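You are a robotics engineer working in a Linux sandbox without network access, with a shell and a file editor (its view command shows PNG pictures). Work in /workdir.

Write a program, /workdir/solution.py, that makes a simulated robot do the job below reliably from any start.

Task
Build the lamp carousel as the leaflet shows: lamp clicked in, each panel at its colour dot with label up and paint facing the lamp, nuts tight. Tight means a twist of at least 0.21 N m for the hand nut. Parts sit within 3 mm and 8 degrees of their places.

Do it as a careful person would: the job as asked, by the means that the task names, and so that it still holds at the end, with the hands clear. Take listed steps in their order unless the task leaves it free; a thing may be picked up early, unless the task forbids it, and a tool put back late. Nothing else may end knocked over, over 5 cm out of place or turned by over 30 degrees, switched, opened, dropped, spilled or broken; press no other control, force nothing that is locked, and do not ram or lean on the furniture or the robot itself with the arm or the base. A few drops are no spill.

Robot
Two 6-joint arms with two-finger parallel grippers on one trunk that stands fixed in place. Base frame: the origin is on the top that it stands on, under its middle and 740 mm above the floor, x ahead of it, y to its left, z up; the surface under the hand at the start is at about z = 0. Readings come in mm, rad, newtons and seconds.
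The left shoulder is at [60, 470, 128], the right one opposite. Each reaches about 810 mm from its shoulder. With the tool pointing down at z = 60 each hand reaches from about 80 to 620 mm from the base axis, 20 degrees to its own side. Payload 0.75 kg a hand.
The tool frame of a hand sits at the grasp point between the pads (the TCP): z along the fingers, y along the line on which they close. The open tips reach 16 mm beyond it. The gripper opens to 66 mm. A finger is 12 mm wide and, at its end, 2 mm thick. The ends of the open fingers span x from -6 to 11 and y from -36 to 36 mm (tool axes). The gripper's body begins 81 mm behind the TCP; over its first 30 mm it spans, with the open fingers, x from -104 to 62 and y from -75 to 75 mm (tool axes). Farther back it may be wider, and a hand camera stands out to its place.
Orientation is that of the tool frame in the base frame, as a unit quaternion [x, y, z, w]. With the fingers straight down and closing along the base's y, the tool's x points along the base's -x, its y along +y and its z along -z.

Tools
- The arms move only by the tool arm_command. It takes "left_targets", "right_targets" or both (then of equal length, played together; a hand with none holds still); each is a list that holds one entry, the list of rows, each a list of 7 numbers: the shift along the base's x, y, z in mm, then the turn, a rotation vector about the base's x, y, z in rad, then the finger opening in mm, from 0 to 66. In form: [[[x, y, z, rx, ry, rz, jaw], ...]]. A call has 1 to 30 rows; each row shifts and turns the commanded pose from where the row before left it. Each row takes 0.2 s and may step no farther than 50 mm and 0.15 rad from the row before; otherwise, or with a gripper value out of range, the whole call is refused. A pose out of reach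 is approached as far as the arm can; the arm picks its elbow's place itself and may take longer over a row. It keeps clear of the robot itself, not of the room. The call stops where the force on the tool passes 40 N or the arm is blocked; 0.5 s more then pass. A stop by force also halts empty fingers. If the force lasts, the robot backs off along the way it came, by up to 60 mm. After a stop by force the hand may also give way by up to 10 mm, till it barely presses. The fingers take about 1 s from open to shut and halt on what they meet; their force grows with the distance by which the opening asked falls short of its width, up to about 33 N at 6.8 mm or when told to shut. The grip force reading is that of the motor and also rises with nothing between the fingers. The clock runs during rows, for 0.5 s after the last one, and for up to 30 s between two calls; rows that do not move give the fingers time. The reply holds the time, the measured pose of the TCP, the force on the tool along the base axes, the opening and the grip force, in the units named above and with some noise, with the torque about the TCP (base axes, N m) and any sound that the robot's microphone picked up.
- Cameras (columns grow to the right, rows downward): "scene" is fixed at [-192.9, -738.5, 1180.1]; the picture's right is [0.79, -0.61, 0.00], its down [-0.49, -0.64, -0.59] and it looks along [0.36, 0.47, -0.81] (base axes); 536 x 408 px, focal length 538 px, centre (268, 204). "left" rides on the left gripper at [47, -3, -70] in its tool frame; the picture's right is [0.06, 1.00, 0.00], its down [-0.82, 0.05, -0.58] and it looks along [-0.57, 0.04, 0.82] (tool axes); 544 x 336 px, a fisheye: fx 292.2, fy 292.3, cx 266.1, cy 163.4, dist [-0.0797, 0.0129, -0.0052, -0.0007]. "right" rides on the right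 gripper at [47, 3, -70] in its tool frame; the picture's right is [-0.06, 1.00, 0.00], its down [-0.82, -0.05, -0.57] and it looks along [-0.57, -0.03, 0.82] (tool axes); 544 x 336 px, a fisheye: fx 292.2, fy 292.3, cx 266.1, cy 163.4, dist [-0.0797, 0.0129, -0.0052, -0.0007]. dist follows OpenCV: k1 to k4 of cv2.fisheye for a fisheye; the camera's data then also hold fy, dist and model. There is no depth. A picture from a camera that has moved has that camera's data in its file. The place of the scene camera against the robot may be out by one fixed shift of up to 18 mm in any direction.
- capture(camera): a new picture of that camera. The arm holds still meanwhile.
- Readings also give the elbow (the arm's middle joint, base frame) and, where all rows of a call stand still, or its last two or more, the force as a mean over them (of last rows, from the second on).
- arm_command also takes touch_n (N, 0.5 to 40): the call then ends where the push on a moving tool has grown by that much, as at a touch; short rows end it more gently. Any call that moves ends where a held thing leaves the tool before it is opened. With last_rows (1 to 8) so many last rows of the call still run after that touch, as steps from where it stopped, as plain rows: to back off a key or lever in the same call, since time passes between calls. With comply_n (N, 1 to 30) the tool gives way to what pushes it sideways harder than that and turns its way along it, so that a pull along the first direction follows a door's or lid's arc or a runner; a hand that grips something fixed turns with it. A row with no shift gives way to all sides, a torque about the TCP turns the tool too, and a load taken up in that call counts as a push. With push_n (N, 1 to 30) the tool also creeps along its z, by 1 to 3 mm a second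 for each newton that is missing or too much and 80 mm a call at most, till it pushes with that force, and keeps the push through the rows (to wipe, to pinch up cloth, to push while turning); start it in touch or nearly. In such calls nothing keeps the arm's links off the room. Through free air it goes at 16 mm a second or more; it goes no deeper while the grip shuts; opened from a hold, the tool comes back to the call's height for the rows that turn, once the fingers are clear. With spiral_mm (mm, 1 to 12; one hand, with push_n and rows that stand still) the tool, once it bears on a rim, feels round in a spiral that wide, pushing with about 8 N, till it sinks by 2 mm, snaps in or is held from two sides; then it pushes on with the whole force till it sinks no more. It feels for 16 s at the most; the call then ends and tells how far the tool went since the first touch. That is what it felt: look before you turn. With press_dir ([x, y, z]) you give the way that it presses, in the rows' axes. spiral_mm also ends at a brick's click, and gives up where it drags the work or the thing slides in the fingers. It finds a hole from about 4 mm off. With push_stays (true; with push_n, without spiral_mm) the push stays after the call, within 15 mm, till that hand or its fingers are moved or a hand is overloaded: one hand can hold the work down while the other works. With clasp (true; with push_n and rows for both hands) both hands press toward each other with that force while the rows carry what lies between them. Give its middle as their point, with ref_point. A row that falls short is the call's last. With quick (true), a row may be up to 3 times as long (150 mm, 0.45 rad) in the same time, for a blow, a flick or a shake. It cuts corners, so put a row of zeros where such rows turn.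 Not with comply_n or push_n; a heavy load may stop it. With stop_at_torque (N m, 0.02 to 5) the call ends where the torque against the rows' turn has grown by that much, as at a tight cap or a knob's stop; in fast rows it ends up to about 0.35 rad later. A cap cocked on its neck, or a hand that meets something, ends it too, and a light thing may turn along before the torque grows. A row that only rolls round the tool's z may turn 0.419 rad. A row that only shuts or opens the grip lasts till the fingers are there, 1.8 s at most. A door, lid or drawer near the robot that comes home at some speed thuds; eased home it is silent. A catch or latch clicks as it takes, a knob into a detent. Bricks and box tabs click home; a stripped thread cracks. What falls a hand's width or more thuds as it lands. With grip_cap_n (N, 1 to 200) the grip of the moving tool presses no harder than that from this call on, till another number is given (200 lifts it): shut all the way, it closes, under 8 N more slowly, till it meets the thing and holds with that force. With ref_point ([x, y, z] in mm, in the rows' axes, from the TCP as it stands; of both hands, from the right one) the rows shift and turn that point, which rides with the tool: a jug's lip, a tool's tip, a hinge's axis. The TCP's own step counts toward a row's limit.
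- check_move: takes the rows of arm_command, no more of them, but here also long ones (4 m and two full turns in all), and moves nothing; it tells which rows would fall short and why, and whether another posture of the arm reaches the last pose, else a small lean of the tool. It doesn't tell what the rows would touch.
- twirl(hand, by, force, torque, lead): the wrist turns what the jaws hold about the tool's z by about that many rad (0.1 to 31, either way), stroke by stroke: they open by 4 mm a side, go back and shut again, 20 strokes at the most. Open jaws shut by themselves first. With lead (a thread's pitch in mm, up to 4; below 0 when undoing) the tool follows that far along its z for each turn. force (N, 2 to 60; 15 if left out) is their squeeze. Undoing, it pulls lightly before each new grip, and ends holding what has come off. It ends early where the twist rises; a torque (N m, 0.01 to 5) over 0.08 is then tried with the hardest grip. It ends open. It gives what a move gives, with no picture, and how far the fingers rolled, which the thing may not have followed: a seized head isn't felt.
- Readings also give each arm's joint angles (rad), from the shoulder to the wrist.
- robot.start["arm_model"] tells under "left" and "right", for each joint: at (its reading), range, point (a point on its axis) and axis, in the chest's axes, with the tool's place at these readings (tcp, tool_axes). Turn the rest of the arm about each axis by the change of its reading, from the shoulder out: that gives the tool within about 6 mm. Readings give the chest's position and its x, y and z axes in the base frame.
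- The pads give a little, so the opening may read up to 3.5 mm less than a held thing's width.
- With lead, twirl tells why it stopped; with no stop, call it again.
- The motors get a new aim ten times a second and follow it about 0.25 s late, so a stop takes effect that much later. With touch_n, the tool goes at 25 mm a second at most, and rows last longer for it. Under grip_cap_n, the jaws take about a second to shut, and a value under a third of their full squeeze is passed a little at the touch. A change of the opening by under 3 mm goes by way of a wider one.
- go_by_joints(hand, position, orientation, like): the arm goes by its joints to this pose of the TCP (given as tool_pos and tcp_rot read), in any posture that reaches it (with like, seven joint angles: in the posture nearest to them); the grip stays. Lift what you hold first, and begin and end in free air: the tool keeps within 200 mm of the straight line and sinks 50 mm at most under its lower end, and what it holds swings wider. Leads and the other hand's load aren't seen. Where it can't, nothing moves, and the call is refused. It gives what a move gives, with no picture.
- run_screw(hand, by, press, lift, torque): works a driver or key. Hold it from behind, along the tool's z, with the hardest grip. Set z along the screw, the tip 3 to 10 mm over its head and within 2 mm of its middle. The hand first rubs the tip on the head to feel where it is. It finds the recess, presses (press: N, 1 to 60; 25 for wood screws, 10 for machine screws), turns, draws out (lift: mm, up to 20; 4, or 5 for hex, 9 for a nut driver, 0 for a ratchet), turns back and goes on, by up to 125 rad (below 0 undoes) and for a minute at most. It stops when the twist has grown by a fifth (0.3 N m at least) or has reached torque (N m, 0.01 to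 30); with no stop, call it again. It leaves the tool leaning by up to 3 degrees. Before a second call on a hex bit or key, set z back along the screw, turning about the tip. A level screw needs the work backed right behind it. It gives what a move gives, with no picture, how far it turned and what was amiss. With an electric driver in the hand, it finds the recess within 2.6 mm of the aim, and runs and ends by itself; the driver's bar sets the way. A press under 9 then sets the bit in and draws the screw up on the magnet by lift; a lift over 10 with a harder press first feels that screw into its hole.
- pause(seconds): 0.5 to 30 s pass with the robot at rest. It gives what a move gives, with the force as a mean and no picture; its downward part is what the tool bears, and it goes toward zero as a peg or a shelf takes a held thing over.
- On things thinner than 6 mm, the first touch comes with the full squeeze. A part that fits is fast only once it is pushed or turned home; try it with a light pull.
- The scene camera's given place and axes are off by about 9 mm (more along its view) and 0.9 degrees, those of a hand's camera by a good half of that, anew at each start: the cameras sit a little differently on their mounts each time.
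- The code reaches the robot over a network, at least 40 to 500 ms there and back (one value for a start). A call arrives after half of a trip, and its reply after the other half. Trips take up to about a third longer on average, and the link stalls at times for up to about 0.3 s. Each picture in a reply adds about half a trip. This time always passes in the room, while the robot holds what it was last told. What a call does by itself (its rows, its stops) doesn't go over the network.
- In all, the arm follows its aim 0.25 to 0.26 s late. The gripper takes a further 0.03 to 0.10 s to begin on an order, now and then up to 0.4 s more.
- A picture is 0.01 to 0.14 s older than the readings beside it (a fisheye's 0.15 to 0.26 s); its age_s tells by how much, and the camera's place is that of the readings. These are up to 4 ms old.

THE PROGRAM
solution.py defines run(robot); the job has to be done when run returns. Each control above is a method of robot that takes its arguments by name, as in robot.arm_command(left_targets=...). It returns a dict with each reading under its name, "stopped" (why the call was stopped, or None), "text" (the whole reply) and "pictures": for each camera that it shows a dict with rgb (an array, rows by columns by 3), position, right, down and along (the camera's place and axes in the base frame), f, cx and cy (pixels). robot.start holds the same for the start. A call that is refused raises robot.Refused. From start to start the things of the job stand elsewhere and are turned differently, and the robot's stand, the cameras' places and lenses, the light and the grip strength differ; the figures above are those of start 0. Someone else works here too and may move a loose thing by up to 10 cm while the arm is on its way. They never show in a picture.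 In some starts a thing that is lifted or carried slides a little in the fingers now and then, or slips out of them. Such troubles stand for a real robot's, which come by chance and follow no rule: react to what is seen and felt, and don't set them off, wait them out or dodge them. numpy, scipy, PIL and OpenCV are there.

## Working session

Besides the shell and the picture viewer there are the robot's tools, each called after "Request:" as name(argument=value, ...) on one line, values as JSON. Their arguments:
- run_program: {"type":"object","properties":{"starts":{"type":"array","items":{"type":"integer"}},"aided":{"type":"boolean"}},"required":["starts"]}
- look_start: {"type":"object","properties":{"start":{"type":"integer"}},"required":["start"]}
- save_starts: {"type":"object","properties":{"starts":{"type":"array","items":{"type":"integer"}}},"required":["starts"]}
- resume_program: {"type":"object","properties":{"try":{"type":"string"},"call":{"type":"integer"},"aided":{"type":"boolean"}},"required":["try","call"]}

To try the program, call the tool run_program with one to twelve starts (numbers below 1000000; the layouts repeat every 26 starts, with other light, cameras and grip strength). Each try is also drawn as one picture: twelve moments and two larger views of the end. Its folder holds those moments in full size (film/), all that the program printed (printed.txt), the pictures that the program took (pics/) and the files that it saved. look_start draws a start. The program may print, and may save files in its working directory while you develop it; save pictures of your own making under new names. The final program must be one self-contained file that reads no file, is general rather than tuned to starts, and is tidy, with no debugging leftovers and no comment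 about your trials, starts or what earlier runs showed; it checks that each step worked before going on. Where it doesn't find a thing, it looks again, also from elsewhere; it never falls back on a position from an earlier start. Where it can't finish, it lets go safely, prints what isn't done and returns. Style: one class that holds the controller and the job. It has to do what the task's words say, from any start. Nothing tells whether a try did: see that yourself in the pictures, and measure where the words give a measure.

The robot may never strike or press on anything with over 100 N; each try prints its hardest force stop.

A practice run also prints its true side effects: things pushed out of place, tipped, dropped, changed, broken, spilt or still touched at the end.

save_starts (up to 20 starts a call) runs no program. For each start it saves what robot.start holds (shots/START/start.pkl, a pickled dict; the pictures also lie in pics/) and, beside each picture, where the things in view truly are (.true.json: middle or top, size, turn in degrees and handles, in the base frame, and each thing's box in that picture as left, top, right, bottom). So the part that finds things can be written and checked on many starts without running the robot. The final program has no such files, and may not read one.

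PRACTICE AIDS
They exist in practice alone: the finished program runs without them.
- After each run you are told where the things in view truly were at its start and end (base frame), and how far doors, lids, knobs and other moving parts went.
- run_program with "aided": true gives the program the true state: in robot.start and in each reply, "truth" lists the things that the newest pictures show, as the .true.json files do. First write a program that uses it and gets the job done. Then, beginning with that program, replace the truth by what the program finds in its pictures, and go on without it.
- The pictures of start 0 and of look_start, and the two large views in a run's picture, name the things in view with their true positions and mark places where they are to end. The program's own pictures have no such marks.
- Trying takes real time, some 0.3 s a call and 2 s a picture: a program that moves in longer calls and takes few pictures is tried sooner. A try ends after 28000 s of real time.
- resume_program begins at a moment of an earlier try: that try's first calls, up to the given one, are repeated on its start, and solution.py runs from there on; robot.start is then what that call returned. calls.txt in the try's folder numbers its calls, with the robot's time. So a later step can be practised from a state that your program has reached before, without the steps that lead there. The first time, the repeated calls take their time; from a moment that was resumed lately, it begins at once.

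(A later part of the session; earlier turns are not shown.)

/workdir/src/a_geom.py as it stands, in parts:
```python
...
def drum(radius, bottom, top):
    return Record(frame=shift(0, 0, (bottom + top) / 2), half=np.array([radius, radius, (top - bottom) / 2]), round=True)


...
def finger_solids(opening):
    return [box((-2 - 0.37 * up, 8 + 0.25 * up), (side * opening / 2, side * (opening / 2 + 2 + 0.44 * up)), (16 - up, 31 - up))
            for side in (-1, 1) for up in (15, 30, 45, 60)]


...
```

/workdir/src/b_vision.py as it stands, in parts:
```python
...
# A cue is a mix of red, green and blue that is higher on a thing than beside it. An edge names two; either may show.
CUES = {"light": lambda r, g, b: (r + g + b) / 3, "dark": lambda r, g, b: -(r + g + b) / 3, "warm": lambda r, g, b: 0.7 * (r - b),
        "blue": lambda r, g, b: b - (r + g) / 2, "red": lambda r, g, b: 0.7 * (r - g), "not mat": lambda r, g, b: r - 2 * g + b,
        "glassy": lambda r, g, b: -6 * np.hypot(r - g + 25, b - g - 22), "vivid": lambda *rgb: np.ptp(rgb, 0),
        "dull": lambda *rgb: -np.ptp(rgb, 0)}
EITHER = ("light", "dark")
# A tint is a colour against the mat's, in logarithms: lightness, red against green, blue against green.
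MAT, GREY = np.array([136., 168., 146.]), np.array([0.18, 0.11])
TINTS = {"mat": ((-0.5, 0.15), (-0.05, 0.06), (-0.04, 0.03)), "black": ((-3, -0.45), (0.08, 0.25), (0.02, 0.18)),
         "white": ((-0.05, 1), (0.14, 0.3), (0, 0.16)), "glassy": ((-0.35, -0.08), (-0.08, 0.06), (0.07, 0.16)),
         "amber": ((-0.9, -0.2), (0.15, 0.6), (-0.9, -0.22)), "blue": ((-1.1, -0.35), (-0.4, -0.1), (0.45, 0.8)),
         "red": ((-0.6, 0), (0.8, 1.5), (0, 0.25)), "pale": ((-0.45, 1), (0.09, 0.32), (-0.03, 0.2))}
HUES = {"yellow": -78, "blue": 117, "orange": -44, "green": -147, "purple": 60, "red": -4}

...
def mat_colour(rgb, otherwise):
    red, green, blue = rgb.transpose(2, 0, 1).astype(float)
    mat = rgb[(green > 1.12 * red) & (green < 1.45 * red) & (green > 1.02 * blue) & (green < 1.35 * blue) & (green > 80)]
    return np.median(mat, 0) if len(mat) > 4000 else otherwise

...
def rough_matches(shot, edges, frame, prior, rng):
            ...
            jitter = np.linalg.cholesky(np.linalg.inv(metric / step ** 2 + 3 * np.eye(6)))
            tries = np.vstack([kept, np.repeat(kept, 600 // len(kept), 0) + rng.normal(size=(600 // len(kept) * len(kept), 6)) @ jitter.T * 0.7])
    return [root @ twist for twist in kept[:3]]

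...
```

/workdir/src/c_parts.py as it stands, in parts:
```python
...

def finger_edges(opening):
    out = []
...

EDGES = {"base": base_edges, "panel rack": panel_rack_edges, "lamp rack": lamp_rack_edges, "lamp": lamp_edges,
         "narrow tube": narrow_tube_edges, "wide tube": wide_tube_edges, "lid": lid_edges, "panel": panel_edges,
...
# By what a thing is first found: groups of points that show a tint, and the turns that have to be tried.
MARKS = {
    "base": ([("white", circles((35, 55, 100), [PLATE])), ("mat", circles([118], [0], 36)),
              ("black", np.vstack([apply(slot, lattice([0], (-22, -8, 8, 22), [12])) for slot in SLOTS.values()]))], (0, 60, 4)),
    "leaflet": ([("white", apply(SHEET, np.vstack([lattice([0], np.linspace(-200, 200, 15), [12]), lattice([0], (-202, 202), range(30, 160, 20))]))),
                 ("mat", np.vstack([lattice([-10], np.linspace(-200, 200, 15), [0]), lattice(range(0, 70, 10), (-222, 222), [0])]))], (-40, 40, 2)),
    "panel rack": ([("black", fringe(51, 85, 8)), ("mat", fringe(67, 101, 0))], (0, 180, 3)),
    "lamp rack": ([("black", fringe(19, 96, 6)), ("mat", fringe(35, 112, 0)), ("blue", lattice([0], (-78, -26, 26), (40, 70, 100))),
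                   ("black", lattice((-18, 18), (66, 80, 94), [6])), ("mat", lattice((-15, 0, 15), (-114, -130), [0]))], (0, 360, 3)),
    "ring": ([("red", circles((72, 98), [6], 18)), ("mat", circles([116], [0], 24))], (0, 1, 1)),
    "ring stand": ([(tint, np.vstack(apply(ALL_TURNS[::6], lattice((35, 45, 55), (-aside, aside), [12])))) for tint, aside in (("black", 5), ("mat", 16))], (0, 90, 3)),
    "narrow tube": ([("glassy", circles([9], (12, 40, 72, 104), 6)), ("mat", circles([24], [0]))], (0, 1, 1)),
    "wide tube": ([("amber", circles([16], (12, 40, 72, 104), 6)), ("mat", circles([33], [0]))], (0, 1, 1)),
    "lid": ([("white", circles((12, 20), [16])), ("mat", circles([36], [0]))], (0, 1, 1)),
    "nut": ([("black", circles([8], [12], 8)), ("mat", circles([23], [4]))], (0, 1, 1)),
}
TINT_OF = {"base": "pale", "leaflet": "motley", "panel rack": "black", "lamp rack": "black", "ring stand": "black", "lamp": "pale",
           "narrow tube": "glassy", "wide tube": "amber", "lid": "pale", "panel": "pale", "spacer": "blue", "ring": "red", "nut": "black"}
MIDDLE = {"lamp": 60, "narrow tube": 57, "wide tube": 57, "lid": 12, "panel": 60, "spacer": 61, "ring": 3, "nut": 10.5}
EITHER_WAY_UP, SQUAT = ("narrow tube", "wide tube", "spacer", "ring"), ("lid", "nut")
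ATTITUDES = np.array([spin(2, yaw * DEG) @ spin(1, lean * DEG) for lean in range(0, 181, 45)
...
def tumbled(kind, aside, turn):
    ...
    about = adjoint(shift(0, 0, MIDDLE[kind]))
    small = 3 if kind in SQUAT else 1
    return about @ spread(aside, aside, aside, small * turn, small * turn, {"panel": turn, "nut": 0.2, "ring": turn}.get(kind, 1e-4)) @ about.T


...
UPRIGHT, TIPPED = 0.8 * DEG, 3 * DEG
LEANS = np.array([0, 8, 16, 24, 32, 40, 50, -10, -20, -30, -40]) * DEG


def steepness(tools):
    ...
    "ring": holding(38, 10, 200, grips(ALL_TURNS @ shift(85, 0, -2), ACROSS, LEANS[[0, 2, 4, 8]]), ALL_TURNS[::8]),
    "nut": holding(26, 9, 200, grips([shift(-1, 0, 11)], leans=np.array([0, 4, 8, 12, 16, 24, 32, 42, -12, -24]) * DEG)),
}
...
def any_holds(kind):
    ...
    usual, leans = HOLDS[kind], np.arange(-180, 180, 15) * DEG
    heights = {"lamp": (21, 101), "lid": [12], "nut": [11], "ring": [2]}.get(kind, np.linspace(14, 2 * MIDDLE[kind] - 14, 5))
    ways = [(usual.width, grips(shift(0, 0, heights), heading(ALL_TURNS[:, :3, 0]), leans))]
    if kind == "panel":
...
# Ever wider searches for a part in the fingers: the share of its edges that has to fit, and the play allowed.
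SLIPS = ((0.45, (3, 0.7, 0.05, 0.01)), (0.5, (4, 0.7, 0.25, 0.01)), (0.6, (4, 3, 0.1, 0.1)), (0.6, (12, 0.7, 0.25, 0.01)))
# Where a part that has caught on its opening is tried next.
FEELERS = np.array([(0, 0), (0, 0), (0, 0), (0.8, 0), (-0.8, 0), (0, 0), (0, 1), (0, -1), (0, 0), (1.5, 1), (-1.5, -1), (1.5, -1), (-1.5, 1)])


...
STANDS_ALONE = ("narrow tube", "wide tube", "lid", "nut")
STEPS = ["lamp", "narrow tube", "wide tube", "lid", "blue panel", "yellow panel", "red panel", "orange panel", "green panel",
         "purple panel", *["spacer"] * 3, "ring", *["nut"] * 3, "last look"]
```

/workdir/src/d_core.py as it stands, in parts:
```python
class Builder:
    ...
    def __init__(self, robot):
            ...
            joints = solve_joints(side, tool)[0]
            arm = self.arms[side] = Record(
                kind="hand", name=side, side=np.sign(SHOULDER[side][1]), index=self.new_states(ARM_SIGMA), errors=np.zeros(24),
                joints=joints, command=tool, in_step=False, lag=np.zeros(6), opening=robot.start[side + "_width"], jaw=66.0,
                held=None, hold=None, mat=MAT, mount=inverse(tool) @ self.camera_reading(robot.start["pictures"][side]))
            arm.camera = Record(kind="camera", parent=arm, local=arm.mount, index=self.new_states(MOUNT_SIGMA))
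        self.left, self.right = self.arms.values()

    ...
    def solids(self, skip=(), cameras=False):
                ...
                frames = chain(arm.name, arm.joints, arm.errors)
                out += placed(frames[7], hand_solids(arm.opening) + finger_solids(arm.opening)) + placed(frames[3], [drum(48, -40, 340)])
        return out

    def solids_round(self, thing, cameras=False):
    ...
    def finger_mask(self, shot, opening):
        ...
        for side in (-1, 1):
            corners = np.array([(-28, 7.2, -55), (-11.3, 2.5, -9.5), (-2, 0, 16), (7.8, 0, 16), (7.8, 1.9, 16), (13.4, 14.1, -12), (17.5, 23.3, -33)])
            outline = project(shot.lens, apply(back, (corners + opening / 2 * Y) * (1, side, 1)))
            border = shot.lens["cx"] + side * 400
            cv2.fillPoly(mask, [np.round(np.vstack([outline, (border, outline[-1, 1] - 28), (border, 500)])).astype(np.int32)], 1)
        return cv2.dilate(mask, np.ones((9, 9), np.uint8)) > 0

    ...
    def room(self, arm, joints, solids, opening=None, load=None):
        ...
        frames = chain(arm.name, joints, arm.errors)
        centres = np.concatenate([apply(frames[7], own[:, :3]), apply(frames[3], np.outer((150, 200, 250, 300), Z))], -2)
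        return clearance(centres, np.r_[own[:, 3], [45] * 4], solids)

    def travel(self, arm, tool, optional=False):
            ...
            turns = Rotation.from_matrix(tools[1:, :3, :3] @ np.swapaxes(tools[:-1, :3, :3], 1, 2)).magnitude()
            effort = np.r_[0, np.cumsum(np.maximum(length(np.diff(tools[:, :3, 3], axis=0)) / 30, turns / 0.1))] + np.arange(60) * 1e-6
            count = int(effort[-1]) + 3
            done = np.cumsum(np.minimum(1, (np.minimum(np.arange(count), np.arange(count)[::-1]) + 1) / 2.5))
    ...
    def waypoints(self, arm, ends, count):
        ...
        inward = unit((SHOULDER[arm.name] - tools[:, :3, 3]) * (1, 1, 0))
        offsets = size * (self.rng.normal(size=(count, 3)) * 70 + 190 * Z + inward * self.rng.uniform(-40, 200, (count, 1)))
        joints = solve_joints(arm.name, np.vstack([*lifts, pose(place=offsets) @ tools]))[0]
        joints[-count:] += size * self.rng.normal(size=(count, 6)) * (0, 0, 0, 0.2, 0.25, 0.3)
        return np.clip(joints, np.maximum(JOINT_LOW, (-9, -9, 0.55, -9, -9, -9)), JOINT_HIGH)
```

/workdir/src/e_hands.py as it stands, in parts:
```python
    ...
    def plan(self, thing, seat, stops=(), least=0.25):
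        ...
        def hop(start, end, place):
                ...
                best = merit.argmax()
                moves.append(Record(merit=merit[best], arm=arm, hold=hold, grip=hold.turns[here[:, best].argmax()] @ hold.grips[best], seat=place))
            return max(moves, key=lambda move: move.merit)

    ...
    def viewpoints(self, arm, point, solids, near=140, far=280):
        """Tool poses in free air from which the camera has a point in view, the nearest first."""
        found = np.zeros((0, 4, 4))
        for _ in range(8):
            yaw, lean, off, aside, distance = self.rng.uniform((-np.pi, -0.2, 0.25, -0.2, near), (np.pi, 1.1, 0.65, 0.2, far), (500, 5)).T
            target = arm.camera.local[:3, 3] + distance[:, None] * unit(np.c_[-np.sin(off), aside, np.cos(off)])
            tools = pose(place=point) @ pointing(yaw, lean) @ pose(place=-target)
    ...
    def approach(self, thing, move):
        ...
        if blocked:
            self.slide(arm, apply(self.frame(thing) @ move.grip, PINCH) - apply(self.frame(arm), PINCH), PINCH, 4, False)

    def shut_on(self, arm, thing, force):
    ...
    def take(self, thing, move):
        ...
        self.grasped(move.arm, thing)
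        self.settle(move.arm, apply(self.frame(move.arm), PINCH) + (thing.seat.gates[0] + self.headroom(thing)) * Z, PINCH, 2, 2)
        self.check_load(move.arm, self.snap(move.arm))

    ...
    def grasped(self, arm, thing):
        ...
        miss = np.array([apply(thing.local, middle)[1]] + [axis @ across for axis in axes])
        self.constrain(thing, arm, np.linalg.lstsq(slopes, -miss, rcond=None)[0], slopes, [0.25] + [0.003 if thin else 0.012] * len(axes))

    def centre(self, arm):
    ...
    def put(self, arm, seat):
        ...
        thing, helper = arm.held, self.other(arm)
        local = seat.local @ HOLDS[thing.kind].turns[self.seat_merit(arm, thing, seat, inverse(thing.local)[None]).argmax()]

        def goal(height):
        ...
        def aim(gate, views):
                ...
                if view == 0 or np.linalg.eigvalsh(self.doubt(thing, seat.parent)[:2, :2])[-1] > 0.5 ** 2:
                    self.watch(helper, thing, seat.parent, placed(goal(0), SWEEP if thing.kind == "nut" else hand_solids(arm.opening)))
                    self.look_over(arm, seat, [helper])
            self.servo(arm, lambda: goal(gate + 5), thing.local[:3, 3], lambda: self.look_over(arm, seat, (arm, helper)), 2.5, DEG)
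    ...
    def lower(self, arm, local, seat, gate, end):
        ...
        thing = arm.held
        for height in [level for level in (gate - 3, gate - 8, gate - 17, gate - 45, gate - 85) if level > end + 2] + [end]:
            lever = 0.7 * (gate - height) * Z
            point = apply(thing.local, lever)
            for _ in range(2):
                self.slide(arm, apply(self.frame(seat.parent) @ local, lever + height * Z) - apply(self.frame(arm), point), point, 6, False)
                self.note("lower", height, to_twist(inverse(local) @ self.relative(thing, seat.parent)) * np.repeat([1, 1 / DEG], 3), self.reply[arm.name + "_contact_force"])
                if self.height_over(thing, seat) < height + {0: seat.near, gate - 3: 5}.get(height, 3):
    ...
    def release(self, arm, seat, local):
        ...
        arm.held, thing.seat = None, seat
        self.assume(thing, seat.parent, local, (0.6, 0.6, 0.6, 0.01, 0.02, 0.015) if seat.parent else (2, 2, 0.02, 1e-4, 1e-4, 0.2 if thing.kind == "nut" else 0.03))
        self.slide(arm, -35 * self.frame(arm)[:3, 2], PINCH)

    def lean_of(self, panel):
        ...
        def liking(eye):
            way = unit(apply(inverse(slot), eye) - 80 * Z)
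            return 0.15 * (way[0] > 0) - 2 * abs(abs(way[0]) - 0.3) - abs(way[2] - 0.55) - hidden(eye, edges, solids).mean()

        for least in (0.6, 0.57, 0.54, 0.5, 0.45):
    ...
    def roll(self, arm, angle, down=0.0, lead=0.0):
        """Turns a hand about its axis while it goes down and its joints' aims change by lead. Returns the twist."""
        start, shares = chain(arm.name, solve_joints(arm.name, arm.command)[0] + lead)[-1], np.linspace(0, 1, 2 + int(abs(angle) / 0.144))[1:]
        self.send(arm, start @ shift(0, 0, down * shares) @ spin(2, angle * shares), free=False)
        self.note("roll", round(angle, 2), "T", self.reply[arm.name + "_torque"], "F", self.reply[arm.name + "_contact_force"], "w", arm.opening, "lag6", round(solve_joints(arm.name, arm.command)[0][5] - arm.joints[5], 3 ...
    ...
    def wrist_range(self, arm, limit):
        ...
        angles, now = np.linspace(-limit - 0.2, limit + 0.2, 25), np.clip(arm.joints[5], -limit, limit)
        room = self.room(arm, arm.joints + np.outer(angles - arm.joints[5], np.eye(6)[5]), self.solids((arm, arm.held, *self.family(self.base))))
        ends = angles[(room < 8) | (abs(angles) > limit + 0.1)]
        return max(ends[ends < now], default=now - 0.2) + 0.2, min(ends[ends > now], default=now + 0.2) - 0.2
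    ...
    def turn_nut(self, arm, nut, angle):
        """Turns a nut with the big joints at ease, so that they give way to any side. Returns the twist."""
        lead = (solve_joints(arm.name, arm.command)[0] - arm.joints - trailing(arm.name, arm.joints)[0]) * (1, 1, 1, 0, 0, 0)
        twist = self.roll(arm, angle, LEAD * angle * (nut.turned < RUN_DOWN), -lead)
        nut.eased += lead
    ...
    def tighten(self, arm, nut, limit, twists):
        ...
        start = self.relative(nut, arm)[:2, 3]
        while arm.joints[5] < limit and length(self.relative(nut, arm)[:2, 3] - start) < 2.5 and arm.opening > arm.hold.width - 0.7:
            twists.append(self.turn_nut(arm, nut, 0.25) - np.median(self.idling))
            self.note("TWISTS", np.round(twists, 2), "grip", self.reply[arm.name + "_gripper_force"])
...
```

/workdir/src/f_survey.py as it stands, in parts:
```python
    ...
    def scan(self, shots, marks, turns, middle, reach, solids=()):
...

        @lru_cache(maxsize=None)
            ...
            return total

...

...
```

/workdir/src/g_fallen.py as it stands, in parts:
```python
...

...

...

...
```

```bash
cd /workdir && cat > tmp/e.py <<'EOF'
from ed import *
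# ---- job
sub(G,'''            self.fit(*self.named(name), seats[name], [slots[each] for each in self.to_do[1:] if each in slots and name in slots])
''','''            stops = [slots[each] for each in self.to_do[1:] if each in slots and name in slots]
            self.fit(*self.named(name), seats[name], stops)
''')
sub(G,'''        self.fit_alike("spacer", [seat_on(self.base, rod @ shift(0, 0, PLATE), ROD_TOP - PLATE, near=10) for rod in RODS], True)
''','''        round_rods = [seat_on(self.base, rod @ shift(0, 0, PLATE), ROD_TOP - PLATE, near=10) for rod in RODS]
        self.fit_alike("spacer", round_rods, relay=True)
''')
sub(G,'''        self.fit_alike("nut", [seat_on(self.base, rod @ shift(0, 0, ROD_TOP - 3), 3, lean=7 * DEG) for rod in RODS], False)
''','''        on_rods = [seat_on(self.base, rod @ shift(0, 0, ROD_TOP - 3), 3, lean=7 * DEG) for rod in RODS]
        self.fit_alike("nut", on_rods, relay=False)
''')
sub(G,'''        missing = [each for each in self.things if each.kind in MARKS and each.kind in EDGES and each.parent is None and each is not thing]
''','''        missing = [each for each in self.things
                   if each.kind in MARKS and each.kind in EDGES and each.parent is None and each is not thing]
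''')
# ---- fallen
sub(GF,'''        x, y, z, yaw, lean, roll = self.rng.uniform((220, -70, 260, 0.3, 0, -3), (400, 70, 380, 2.6, 1.6, 3), (600, 6)).T
''','''        low, high = (220, -70, 260, 0.3, 0, -3), (400, 70, 380, 2.6, 1.6, 3)
        x, y, z, yaw, lean, roll = self.rng.uniform(low, high, (600, 6)).T
''')
sub(GF,'''        gaps = hand_gaps(thing.local @ options, usual.opening, hand_solids(giver.opening) + finger_solids(giver.opening))
''','''        in_the_way = hand_solids(giver.opening) + finger_solids(giver.opening)
        gaps = hand_gaps(thing.local @ options, usual.opening, in_the_way)
''')
sub(GF,'''        worth = np.max([self.seat_merit(taker, thing, seat).max(0) * (0.4 if k else 1) for k, seat in enumerate(seats)], 0)
''','''        worth = np.max([self.seat_merit(taker, thing, seat).max(0) * (0.4 if k else 1)
                        for k, seat in enumerate(seats)], 0)
''')
sub(GF,'''        if thing.kind in EITHER_WAY_UP and thing.kind != "ring" and apply(inverse(thing.local), PINCH)[2] > MIDDLE[thing.kind]:
''','''        held_high = apply(inverse(thing.local), PINCH)[2] > MIDDLE[thing.kind]
        if held_high and thing.kind in EITHER_WAY_UP and thing.kind != "ring":
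''')
sub(GF,'''                tints = self.tints_at(shots, apply(frames[k], lattice([-1.5], range(-20, 21, 5), (104, 110, 116))), -0.5)
''','''                label = apply(frames[k], lattice([-1.5], range(-20, 21, 5), (104, 110, 116)))
                tints = self.tints_at(shots, label, -0.5)
''')
sub(GF,'''            close = self.views_of(thing, apply(thing.local, middle), 3, *np.add((150, 230), 70 * (thing.kind == "ring")))
''','''            near = 220 if thing.kind == "ring" else 150
            close = self.views_of(thing, apply(thing.local, middle), 3, near, near + 80)
''')
sub(GF,'''        others = [apply(self.frame(each), middle) for each in self.things if each.kind == thing.kind and each is not thing]
''','''        others = [apply(self.frame(each), middle) for each in self.things
                  if each.kind == thing.kind and each is not thing]
''')
sub(GF,'''            return min([0.7, *(length(way - other) for other in ways)]) + 0.8 * way[2] - hidden(eye, point[None], solids)[0]
''','''            novelty = min([0.7, *(length(way - other) for other in ways)])
            return novelty + 0.8 * way[2] - hidden(eye, point[None], solids)[0]
''')
sub(GF,'''        shots, ways, solids = [], [], self.solids([thing] + [arm for arm in self.arms.values() if arm.held is None], cameras=True)
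''','''        shots, ways = [], []
        solids = self.solids([thing] + [arm for arm in self.arms.values() if arm.held is None], cameras=True)
''')
sub(GF,'''        turns[::2] = (spin(2, self.rng.uniform(-np.pi, np.pi, 2000)) @ spin(1, self.rng.integers(4, size=2000) * np.pi / 2))[:, :3, :3]
        frames = pose(turns, self.rng.choice(spots.reshape(-1, 3), 4000, p=promise / promise.sum())) @ pose(place=-0.8 * self.rng.choice(skin, 4000))
''','''        yaws, quarters = self.rng.uniform(-np.pi, np.pi, 2000), self.rng.integers(4, size=2000)
        turns[::2] = (spin(2, yaws) @ spin(1, quarters * np.pi / 2))[:, :3, :3]
        places = self.rng.choice(spots.reshape(-1, 3), 4000, p=promise / promise.sum())
        frames = pose(turns, places) @ pose(place=-0.8 * self.rng.choice(skin, 4000))
''')
sub(GF,'''        views, flat = [(shot.lens, self.camera_of(shot), self.traces(shot, thing)) for shot in shots], thing.kind == "panel"
''','''        views = [(shot.lens, self.camera_of(shot), self.traces(shot, thing)) for shot in shots]
        flat = thing.kind == "panel"
''')
sub(GF,'''            found = sight(camera[:3, 3], points, ROBOT_SOLIDS + holders + self.solids((thing, shot.arm, *skip), cameras=True), 2)
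            return cv2.resize(np.minimum(found, 1e4).reshape(rows.shape), shot.free.shape[::-1], interpolation=cv2.INTER_NEAREST)
''','''            solids = ROBOT_SOLIDS + holders + self.solids((thing, shot.arm, *skip), cameras=True)
            found = np.minimum(sight(camera[:3, 3], points, solids, 2), 1e4).reshape(rows.shape)
            return cv2.resize(found, shot.free.shape[::-1], interpolation=cv2.INTER_NEAREST)
''')
# ---- survey
sub(F,'''            wanted = np.repeat(~told, 2) * np.where(length(paints) < 0.01, 1, 0.4) * np.tile(self.rng.uniform(0.5, 1, 2), 6)
''','''            wanted = np.repeat(~told, 2) * np.where(length(paints) < 0.01, 1, 0.4)
            wanted *= np.tile(self.rng.uniform(0.5, 1, 2), 6)
''')
sub(F,'''            misses = abs(wrapped(heading(paints.reshape(6, 2, 2)[range(6), vivid.argmax(1)])[:, None] - np.array(list(HUES.values())) * DEG))
''','''            hues = heading(paints.reshape(6, 2, 2)[range(6), vivid.argmax(1)])
            misses = abs(wrapped(hues[:, None] - np.array(list(HUES.values())) * DEG))
''')
sub(F,'''                return wanted @ (np.clip(frontal(eye), 0, 0.5) * (~hidden(eye, np.vstack(points), boards)).reshape(12, -1).mean(1))
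''','''                shown = (~hidden(eye, np.vstack(points), boards)).reshape(12, -1).mean(1)
                return wanted @ (np.clip(frontal(eye), 0, 0.5) * shown)
''')
sub(F,'''        panels = [self.add_rider("panel", seat_on(*self.named("panel rack"), slot, 16), (0.7, 0.8, 0.1, 0.01, 0.03, 0.015)) for slot in RACK_SLOTS]
''','''        seats = [seat_on(*self.named("panel rack"), slot, 16) for slot in RACK_SLOTS]
        panels = [self.add_rider("panel", seat, (0.7, 0.8, 0.1, 0.01, 0.03, 0.015)) for seat in seats]
''')
sub(F,'''                if arm.held is None and self.visit(arm, shift(x, arm.side * y, 330) @ pointing(-arm.side * yaw * DEG, lean * DEG)):
''','''                tool = shift(x, arm.side * y, 330) @ pointing(-arm.side * yaw * DEG, lean * DEG)
                if arm.held is None and self.visit(arm, tool):
''')
sub(F,'''            self.assume(thing, None, frame, (4, 4, 0.02, 1e-4, 1e-4, {"nut": 0.25, "panel rack": 0.05, "lamp rack": 0.04}.get(kind, 1e-4)))
''','''            turn = {"nut": 0.25, "panel rack": 0.05, "lamp rack": 0.04}.get(kind, 1e-4)
            self.assume(thing, None, frame, (4, 4, 0.02, 1e-4, 1e-4, turn))
''')
sub(F,'''                self.constrain(self.base, shot.arm.camera, to_twist(inverse(self.base.local) @ frame), np.eye(6)[[0, 1, 5]], (5, 5, 0.05))
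''','''                twist = to_twist(inverse(self.base.local) @ frame)
                self.constrain(self.base, shot.arm.camera, twist, np.eye(6)[[0, 1, 5]], (5, 5, 0.05))
''')
sub(F,'''        fits = np.array([np.exp(-(wrapped(heading(colours) - np.roll(hues, k)) / 0.45) ** 2) @ np.minimum(length(colours) / 0.15, 1)
                         for k in range(6)])
''','''        misses = wrapped(heading(colours) - np.array([np.roll(hues, k) for k in range(6)]))
        fits = np.exp(-(misses / 0.45) ** 2) @ np.minimum(length(colours) / 0.15, 1)
''')
sub(F,'''            score = free * (sum(bare[pad + x:pad + x + rows, pad + y:pad + y + columns] for x, y, _ in groups[0][1][k]) / len(marks[0][1])) ** 3
''','''            score = free * (sum(window(bare, x, y) for x, y, _ in groups[0][1][k]) / len(marks[0][1])) ** 3
''')
sub(F,'''sum(layer(tint, z)[pad + x:pad + x + rows, pad + y:pad + y + columns] for x, y, z in cells[k])''','''sum(window(layer(tint, z), x, y) for x, y, z in cells[k])''')
sub(F,'''        places = grid[pad:pad + rows, pad:pad + columns]
''','''        def window(plane, x, y):
            return plane[pad + x:pad + x + rows, pad + y:pad + y + columns]

        places = window(grid, 0, 0)
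''')
sub(F,'''                total += in_view(shot, pixels) * cv2.resize(clear.astype(np.float32), grid.shape[1::-1]) * (sample(plane, pixels) + 1j)
''','''                seen = in_view(shot, pixels) * cv2.resize(clear.astype(np.float32), grid.shape[1::-1])
                total += seen * (sample(plane, pixels) + 1j)
''')
sub(F,'''        def layer(tint, level):
''','''        def layer(tint, level):
            """For each cell at one height: the tint's likeness summed over the pictures, plus i times their number."""
''')
sub(F,'''        pad, (rows, columns) = max(abs(cells[..., :2]).max() for _, cells in groups), 2 * (np.array(reach) // CELL).astype(int) + 1
        grid = np.r_[middle[:2], 0] + CELL * np.dstack([*np.indices((rows + 2 * pad, columns + 2 * pad))
                                                        - np.reshape((rows // 2 + pad, columns // 2 + pad), (2, 1, 1)),
                                                        np.zeros((rows + 2 * pad, columns + 2 * pad))])
''','''        pad = max(abs(cells[..., :2]).max() for _, cells in groups)
        rows, columns = 2 * (np.array(reach) // CELL).astype(int) + 1
        xs, ys = np.indices((rows + 2 * pad, columns + 2 * pad)) - pad
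        grid = np.r_[middle[:2], 0] + CELL * np.dstack([xs - rows // 2, ys - columns // 2, 0 * xs])
''')
# ---- hands
sub(E_,'''        while arm.joints[5] < limit and length(self.relative(nut, arm)[:2, 3] - start) < 2.5 and arm.opening > arm.hold.width - 0.7:
''','''        while (arm.joints[5] < limit and arm.opening > arm.hold.width - 0.7
               and length(self.relative(nut, arm)[:2, 3] - start) < 2.5):
''')
sub(E_,'''        lead = (solve_joints(arm.name, arm.command)[0] - arm.joints - trailing(arm.name, arm.joints)[0]) * (1, 1, 1, 0, 0, 0)
''','''        lead = solve_joints(arm.name, arm.command)[0] - arm.joints - trailing(arm.name, arm.joints)[0]
        lead[3:] = 0
''')
sub(E_,'''        room = self.room(arm, arm.joints + np.outer(angles - arm.joints[5], np.eye(6)[5]), self.solids((arm, arm.held, *self.family(self.base))))
''','''        postures = arm.joints + np.outer(angles - arm.joints[5], np.eye(6)[5])
        room = self.room(arm, postures, self.solids((arm, arm.held, *self.family(self.base))))
''')
sub(E_,'''        start, shares = chain(arm.name, solve_joints(arm.name, arm.command)[0] + lead)[-1], np.linspace(0, 1, 2 + int(abs(angle) / 0.144))[1:]
''','''        start = chain(arm.name, solve_joints(arm.name, arm.command)[0] + lead)[-1]
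        shares = np.linspace(0, 1, 2 + int(abs(angle) / 0.144))[1:]
''')
sub(E_,'''            return 0.15 * (way[0] > 0) - 2 * abs(abs(way[0]) - 0.3) - abs(way[2] - 0.55) - hidden(eye, edges, solids).mean()
''','''            askew = 2 * abs(abs(way[0]) - 0.3) + abs(way[2] - 0.55)
            return 0.15 * (way[0] > 0) - askew - hidden(eye, edges, solids).mean()
''')
sub(E_,'''        self.assume(thing, seat.parent, local, (0.6, 0.6, 0.6, 0.01, 0.02, 0.015) if seat.parent else (2, 2, 0.02, 1e-4, 1e-4, 0.2 if thing.kind == "nut" else 0.03))
''','''        on_table = (2, 2, 0.02, 1e-4, 1e-4, 0.2 if thing.kind == "nut" else 0.03)
        self.assume(thing, seat.parent, local, (0.6, 0.6, 0.6, 0.01, 0.02, 0.015) if seat.parent else on_table)
''')
sub(E_,'''                self.slide(arm, apply(self.frame(seat.parent) @ local, lever + height * Z) - apply(self.frame(arm), point), point, 6, False)
''','''                goal = apply(self.frame(seat.parent) @ local, lever + height * Z)
                self.slide(arm, goal - apply(self.frame(arm), point), point, 6, False)
''')
sub(E_,'''        for height in [level for level in (gate - 3, gate - 8, gate - 17, gate - 45, gate - 85) if level > end + 2] + [end]:
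''','''        for height in [gate - depth for depth in (3, 8, 17, 45, 85) if gate - depth > end + 2] + [end]:
''')
sub(E_,'''                    self.watch(helper, thing, seat.parent, placed(goal(0), SWEEP if thing.kind == "nut" else hand_solids(arm.opening)))
''','''                    body = SWEEP if thing.kind == "nut" else hand_solids(arm.opening)
                    self.watch(helper, thing, seat.parent, placed(goal(0), body))
''')
sub(E_,'''        local = seat.local @ HOLDS[thing.kind].turns[self.seat_merit(arm, thing, seat, inverse(thing.local)[None]).argmax()]
''','''        merit = self.seat_merit(arm, thing, seat, inverse(thing.local)[None])
        local = seat.local @ HOLDS[thing.kind].turns[merit.argmax()]
''')
sub(E_,'''        self.constrain(thing, arm, np.linalg.lstsq(slopes, -miss, rcond=None)[0], slopes, [0.25] + [0.003 if thin else 0.012] * len(axes))
''','''        sigma = [0.25] + [0.003 if thin else 0.012] * len(axes)
        self.constrain(thing, arm, np.linalg.lstsq(slopes, -miss, rcond=None)[0], slopes, sigma)
''')
sub(E_,'''        self.settle(move.arm, apply(self.frame(move.arm), PINCH) + (thing.seat.gates[0] + self.headroom(thing)) * Z, PINCH, 2, 2)
''','''        rise = thing.seat.gates[0] + self.headroom(thing)
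        self.settle(move.arm, apply(self.frame(move.arm), PINCH) + rise * Z, PINCH, 2, 2)
''')
sub(E_,'''            self.slide(arm, apply(self.frame(thing) @ move.grip, PINCH) - apply(self.frame(arm), PINCH), PINCH, 4, False)
''','''            rest = apply(self.frame(thing) @ move.grip, PINCH) - apply(self.frame(arm), PINCH)
            self.slide(arm, rest, PINCH, 4, False)
''')
sub(E_,'''        found = np.zeros((0, 4, 4))
        for _ in range(8):
            yaw, lean, off, aside, distance = self.rng.uniform((-np.pi, -0.2, 0.25, -0.2, near), (np.pi, 1.1, 0.65, 0.2, far), (500, 5)).T
''','''        found, low, high = np.zeros((0, 4, 4)), (-np.pi, -0.2, 0.25, -0.2, near), (np.pi, 1.1, 0.65, 0.2, far)
        for _ in range(8):
            yaw, lean, off, aside, distance = self.rng.uniform(low, high, (500, 5)).T
''')
sub(E_,'''                moves.append(Record(merit=merit[best], arm=arm, hold=hold, grip=hold.turns[here[:, best].argmax()] @ hold.grips[best], seat=place))
''','''                grip = hold.turns[here[:, best].argmax()] @ hold.grips[best]
                moves.append(Record(merit=merit[best], arm=arm, hold=hold, grip=grip, seat=place))
''')
# ---- core
sub(D,'''        offsets = size * (self.rng.normal(size=(count, 3)) * 70 + 190 * Z + inward * self.rng.uniform(-40, 200, (count, 1)))
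        joints = solve_joints(arm.name, np.vstack([*lifts, pose(place=offsets) @ tools]))[0]
''','''        offsets = self.rng.normal(size=(count, 3)) * 70 + 190 * Z + inward * self.rng.uniform(-40, 200, (count, 1))
        joints = solve_joints(arm.name, np.vstack([*lifts, pose(place=size * offsets) @ tools]))[0]
''')
sub(D,'''            effort = np.r_[0, np.cumsum(np.maximum(length(np.diff(tools[:, :3, 3], axis=0)) / 30, turns / 0.1))] + np.arange(60) * 1e-6
''','''            ways = length(np.diff(tools[:, :3, 3], axis=0))
            effort = np.r_[0, np.cumsum(np.maximum(ways / 30, turns / 0.1) + 1e-6)]
''')
sub(D,'''        centres = np.concatenate([apply(frames[7], own[:, :3]), apply(frames[3], np.outer((150, 200, 250, 300), Z))], -2)
''','''        forearm = apply(frames[3], np.outer((150, 200, 250, 300), Z))
        centres = np.concatenate([apply(frames[7], own[:, :3]), forearm], -2)
''')
sub(D,'''            corners = np.array([(-28, 7.2, -55), (-11.3, 2.5, -9.5), (-2, 0, 16), (7.8, 0, 16), (7.8, 1.9, 16), (13.4, 14.1, -12), (17.5, 23.3, -33)])
            outline = project(shot.lens, apply(back, (corners + opening / 2 * Y) * (1, side, 1)))
            border = shot.lens["cx"] + side * 400
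            cv2.fillPoly(mask, [np.round(np.vstack([outline, (border, outline[-1, 1] - 28), (border, 500)])).astype(np.int32)], 1)
''','''            outline = project(shot.lens, apply(back, (FINGER_CORNERS + opening / 2 * Y) * (1, side, 1)))
            border = shot.lens["cx"] + side * 400
            outline = np.vstack([outline, (border, outline[-1, 1] - 28), (border, 500)])
            cv2.fillPoly(mask, [np.round(outline).astype(np.int32)], 1)
''')
sub(D,'''                out += placed(frames[7], hand_solids(arm.opening) + finger_solids(arm.opening)) + placed(frames[3], [drum(48, -40, 340)])
''','''                out += placed(frames[7], hand_solids(arm.opening) + finger_solids(arm.opening))
                out += placed(frames[3], [drum(48, -40, 340)])
''')
between(D,'''            arm = self.arms[side] = Record(
''','''            arm.camera = Record(''','''            arm = self.arms[side] = Record(
                kind="hand", name=side, side=np.sign(SHOULDER[side][1]), index=self.new_states(ARM_SIGMA),
                errors=np.zeros(24), joints=joints, command=tool, in_step=False, lag=np.zeros(6),
                opening=robot.start[side + "_width"], jaw=66.0, held=None, hold=None, mat=MAT,
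                mount=inverse(tool) @ self.camera_reading(robot.start["pictures"][side]))
''')
# ---- parts
between(C,'STEPS = [',None,'''STEPS = ["lamp", "narrow tube", "wide tube", "lid", "blue panel", "yellow panel", "red panel",
         "orange panel", "green panel", "purple panel", *["spacer"] * 3, "ring", *["nut"] * 3, "last look"]
''')
sub(C,'''FEELERS = np.array([(0, 0), (0, 0), (0, 0), (0.8, 0), (-0.8, 0), (0, 0), (0, 1), (0, -1), (0, 0), (1.5, 1), (-1.5, -1), (1.5, -1), (-1.5, 1)])''','''FEELERS = np.array([(0, 0), (0, 0), (0, 0), (0.8, 0), (-0.8, 0), (0, 0), (0, 1), (0, -1),
                    (0, 0), (1.5, 1), (-1.5, -1), (1.5, -1), (-1.5, 1)])''')
sub(C,'''SLIPS = ((0.45, (3, 0.7, 0.05, 0.01)), (0.5, (4, 0.7, 0.25, 0.01)), (0.6''','''SLIPS = ((0.45, (3, 0.7, 0.05, 0.01)), (0.5, (4, 0.7, 0.25, 0.01)),
         (0.6''')
sub(C,'''    heights = {"lamp": (21, 101), "lid": [12], "nut": [11], "ring": [2]}.get(kind, np.linspace(14, 2 * MIDDLE[kind] - 14, 5))
''','''    all_along = np.linspace(14, 2 * MIDDLE[kind] - 14, 5)
    heights = {"lamp": (21, 101), "lid": [12], "nut": [11], "ring": [2]}.get(kind, all_along)
''')
sub(C,'''leans=np.array([0, 4, 8, 12, 16, 24, 32, 42, -12, -24]) * DEG)),''','''leans=NUT_LEANS)),''')
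sub(C,'''LEANS = np.array([0, 8, 16, 24, 32, 40, 50, -10, -20, -30, -40]) * DEG
''','''LEANS = np.array([0, 8, 16, 24, 32, 40, 50, -10, -20, -30, -40]) * DEG
NUT_LEANS = np.array([0, 4, 8, 12, 16, 24, 32, 42, -12, -24]) * DEG
''')
sub(C,'''    small = 3 if kind in SQUAT else 1
    return about @ spread(aside, aside, aside, small * turn, small * turn, {"panel": turn, "nut": 0.2, "ring": turn}.get(kind, 1e-4)) @ about.T
''','''    tip, roll = (3 if kind in SQUAT else 1) * turn, {"panel": turn, "nut": 0.2, "ring": turn}.get(kind, 1e-4)
    return about @ spread(aside, aside, aside, tip, tip, roll) @ about.T
''')
between(C,'TINT_OF = {','MIDDLE = {','''TINT_OF = {"base": "pale", "leaflet": "motley", "panel rack": "black", "lamp rack": "black", "ring stand": "black",
           "lamp": "pale", "narrow tube": "glassy", "wide tube": "amber", "lid": "pale", "panel": "pale",
           "spacer": "blue", "ring": "red", "nut": "black"}
''')
between(C,'MARKS = {','''    "ring": ([("red"''','''MARKS = {
    "base": ([("white", circles((35, 55, 100), [PLATE])), ("mat", circles([118], [0], 36)),
              ("black", np.vstack([apply(slot, lattice([0], (-22, -8, 8, 22), [12])) for slot in SLOTS.values()]))],
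             (0, 60, 4)),
    "leaflet": ([("white", apply(SHEET, np.vstack([lattice([0], np.linspace(-200, 200, 15), [12]),
                                                   lattice([0], (-202, 202), range(30, 160, 20))]))),
                 ("mat", np.vstack([lattice([-10], np.linspace(-200, 200, 15), [0]),
                                    lattice(range(0, 70, 10), (-222, 222), [0])]))], (-40, 40, 2)),
    "panel rack": ([("black", fringe(51, 85, 8)), ("mat", fringe(67, 101, 0))], (0, 180, 3)),
    "lamp rack": ([("black", fringe(19, 96, 6)), ("mat", fringe(35, 112, 0)),
                   ("blue", lattice([0], (-78, -26, 26), (40, 70, 100))),
                   ("black", lattice((-18, 18), (66, 80, 94), [6])),
                   ("mat", lattice((-15, 0, 15), (-114, -130), [0]))], (0, 360, 3)),
''')
between(C,'def finger_edges(opening):','EDGES = {','''FINGER_CORNERS = np.array([(-28, 7.2, -55), (-11.3, 2.5, -9.5), (-2, 0, 16), (7.8, 0, 16), (7.8, 1.9, 16),
                           (13.4, 14.1, -12), (17.5, 23.3, -33)])


def finger_edges(opening):
    out, ends = [], np.array([(-2, -0.08, 16), (7.8, -0.04, 16), (-20.6, 5.1, -35), (7.8, 1.9, 16), (18.9, 26.3, -40)])
    for side in (-1, 1):
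        back, front, far, side_low, side_high = (ends + opening / 2 * Y) * (1, side, 1)
        out += [line(back, far, -X, "dark", 24), line(back, front, Z, "dark", 8, 0.2),
                line(side_low, side_high, (1, 0.3 * side, 0.3), "dark", 20)]
    return np.vstack(out)


''')
# ---- vision
sub(B,'''            tries = np.vstack([kept, np.repeat(kept, 600 // len(kept), 0) + rng.normal(size=(600 // len(kept) * len(kept), 6)) @ jitter.T * 0.7])
''','''            around = np.repeat(kept, 600 // len(kept), 0)
            tries = np.vstack([kept, around + rng.normal(size=around.shape) @ jitter.T * 0.7])
''')
sub(B,'''    mat = rgb[(green > 1.12 * red) & (green < 1.45 * red) & (green > 1.02 * blue) & (green < 1.35 * blue) & (green > 80)]
''','''    low, high = np.maximum(1.12 * red, 1.02 * blue), np.minimum(1.45 * red, 1.35 * blue)
    mat = rgb[(green > low) & (green < high) & (green > 80)]
''')
between(B,'CUES = {','EITHER = ','''CUES = {
    "light": lambda r, g, b: (r + g + b) / 3,
    "dark": lambda r, g, b: -(r + g + b) / 3,
    "warm": lambda r, g, b: 0.7 * (r - b),
    "blue": lambda r, g, b: b - (r + g) / 2,
    "red": lambda r, g, b: 0.7 * (r - g),
    "not mat": lambda r, g, b: r - 2 * g + b,
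    "glassy": lambda r, g, b: -6 * np.hypot(r - g + 25, b - g - 22),
    "vivid": lambda *rgb: np.ptp(rgb, 0),
    "dull": lambda *rgb: -np.ptp(rgb, 0),
}
''')
sub(A,'''    return Record(frame=shift(0, 0, (bottom + top) / 2), half=np.array([radius, radius, (top - bottom) / 2]), round=True)
''','''    half = np.array([radius, radius, (top - bottom) / 2])
    return Record(frame=shift(0, 0, (bottom + top) / 2), half=half, round=True)
''')
sub(A,'''    return [box((-2 - 0.37 * up, 8 + 0.25 * up), (side * opening / 2, side * (opening / 2 + 2 + 0.44 * up)), (16 - up, 31 - up))
            for side in (-1, 1) for up in (15, 30, 45, 60)]
''','''    pad = opening / 2
    return [box((-2 - 0.37 * up, 8 + 0.25 * up), (side * pad, side * (pad + 2 + 0.44 * up)), (16 - up, 31 - up))
            for side in (-1, 1) for up in (15, 30, 45, 60)]
''')
EOF
PYTHONPATH=tools:$PYTHONPATH python3 tmp/e.py && python3 tools/wrap.py -v
```

```text
        offers = [(usual, turn @ grip, value) for turn in usual.turns
                  for grip, value in zip(usual.grips, worth) if value > 0]
            merit = self.merit(arm, tools @ shift(0, 0, -thing.seat.slack), thing.seat.gates[0],
                               min(hold.opening, hold.width + 12), solids)
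            matches = [found for shot in self.review(shots)
                       if (found := self.match(shot, thing, tumbled(thing.kind, 1, 0.01)))]
            facing_it = [shot for shot in shots
                         if unit(apply(inverse(frame), self.camera_of(shot)[:3, 3]) - 60 * Z)[0] < -0.25]
        promise = np.maximum(1 + sum(found[..., 0] + flat * (found[..., 1] + (found[..., 1] != 0))
                                     for _, _, found in signs(spots)), 0.05)
            self.servo(arm, lambda: goal(gate + 5), thing.local[:3, 3],
                       lambda: self.look_over(arm, seat, (arm, helper)), 2.5, DEG)
        slopes = np.array([np.r_[across, np.cross(middle, across)]]
                          + [np.r_[0, 0, 0, np.cross(axis, across)] for axis in axes])
        self.servo(arm, lambda: self.frame(thing) @ move.grip @ shift(0, 0, -HOVER), PINCH,
                   lambda: self.locate(arm, thing), 8, 1.5 * DEG)
        merits = [self.seat_merit(move.arm, thing, seat, grip[None]).max() * (0.4 if k else 1)
                  for k, seat in enumerate(seats)]
        lifts = [shift(0, 0, up) @ chain(arm.name, ends)[-1] @ shift(0, 0, -back)
                 for up, back in ((30, 0), (70, 0), (120, 0), (0, 60), (170, 0))]
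        tries = [fine_match(shot, edges, frame, prior, twist, (3, 2, 2))
                 for twist in rough_matches(shot, edges, frame, prior, self.rng)]
    return [holding(width, 8, usual.force, options[hand_gaps(options, width, SOLIDS[kind], False) > 8])
            for width, options in ways]
        by_edges = [grips(shift(0, 0, heights), (roll, roll + np.pi), leans) @ shift(0, 0, 25 * abs(roll))
                    for roll in (0, -0.17, 0.17, -0.35, 0.35)]
    return np.array([place @ pointing(yaw, lean) @ pose(place=-PINCH)
                     for place, yaw, lean in product(places, yaws, leans)])
                *(solid for place in SHOULDER.values()
                  for solid in placed(shift(*place[:2], 0), [drum(112, 0, 22), drum(76, 0, 190)]))]
PANEL_BORDER = np.vstack([np.linspace(PANEL_CORNERS[k - 1], PANEL_CORNERS[k], count, endpoint=False)
                          for k, count in enumerate((10, 5, 10, 5))])
    "ring stand": ([(tint, np.vstack(apply(ALL_TURNS[::6], lattice((35, 45, 55), (-aside, aside), [12]))))
                    for tint, aside in (("black", 5), ("mat", 16))], (0, 90, 3)),
    return np.vstack([lattice((-x, x), np.linspace(-y, y, 14), [z]),
                      lattice(np.linspace(-x, x, int(14 * x / y)), (-y, y), [z])])
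        out += [line(tip + 5 * Z, tip + 16 * Z, unit(tip), "dark", 6, 0.15)
                for tip in star[[bearings.argmin(), bearings.argmax()]]]
    return np.vstack([drum_outline(eye, 104, 0, 6, "red", 90, 0), inner,
                      *(rim(-5, 5, "red", 14, rod[:2, 3]) for rod in RODS)])
                      drum_outline(eye, 6.8, 93.5, 109.3, EITHER, 14, 5),
                      drum_outline(eye, 6.8, 14.7, 26.5, EITHER, 14, 5)])
    "lamp rack": [box((-25, 25), (-102, 102), (0, 6)), *placed(RACK_PEGS[0], [drum(9, 0, 14)]),
                  *copies(RACK_PEGS[1:], drum(4, 0, 30))],
    return Record(twist=twist, news=news, fits=fits, share=fits.mean(), surprise=surprise,
                  score=60 * fits.mean() - 0.5 * surprise)
        column, row = (np.clip(pixels[:, k] + 0.5 + tries @ slope[k::2].T, 0, size - 1).astype(int)
                       for k, size in enumerate((width, height)))
    column, row = (np.clip(pixels[..., k] + 0.5, 0, size - 1).astype(int)
                   for k, size in enumerate(shot.free.shape[::-1]))
    return np.exp(-sum(((tint - np.clip(tint, *limits)) / soft) ** 2
                       for tint, limits, soft in zip(tints, TINTS[name], (0.1, 0.04, 0.03))))
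    return np.hstack([np.broadcast_to(part, (len(points), np.shape(part)[-1]))
                      for part in (points, along, outward, cues)])
---- left
```

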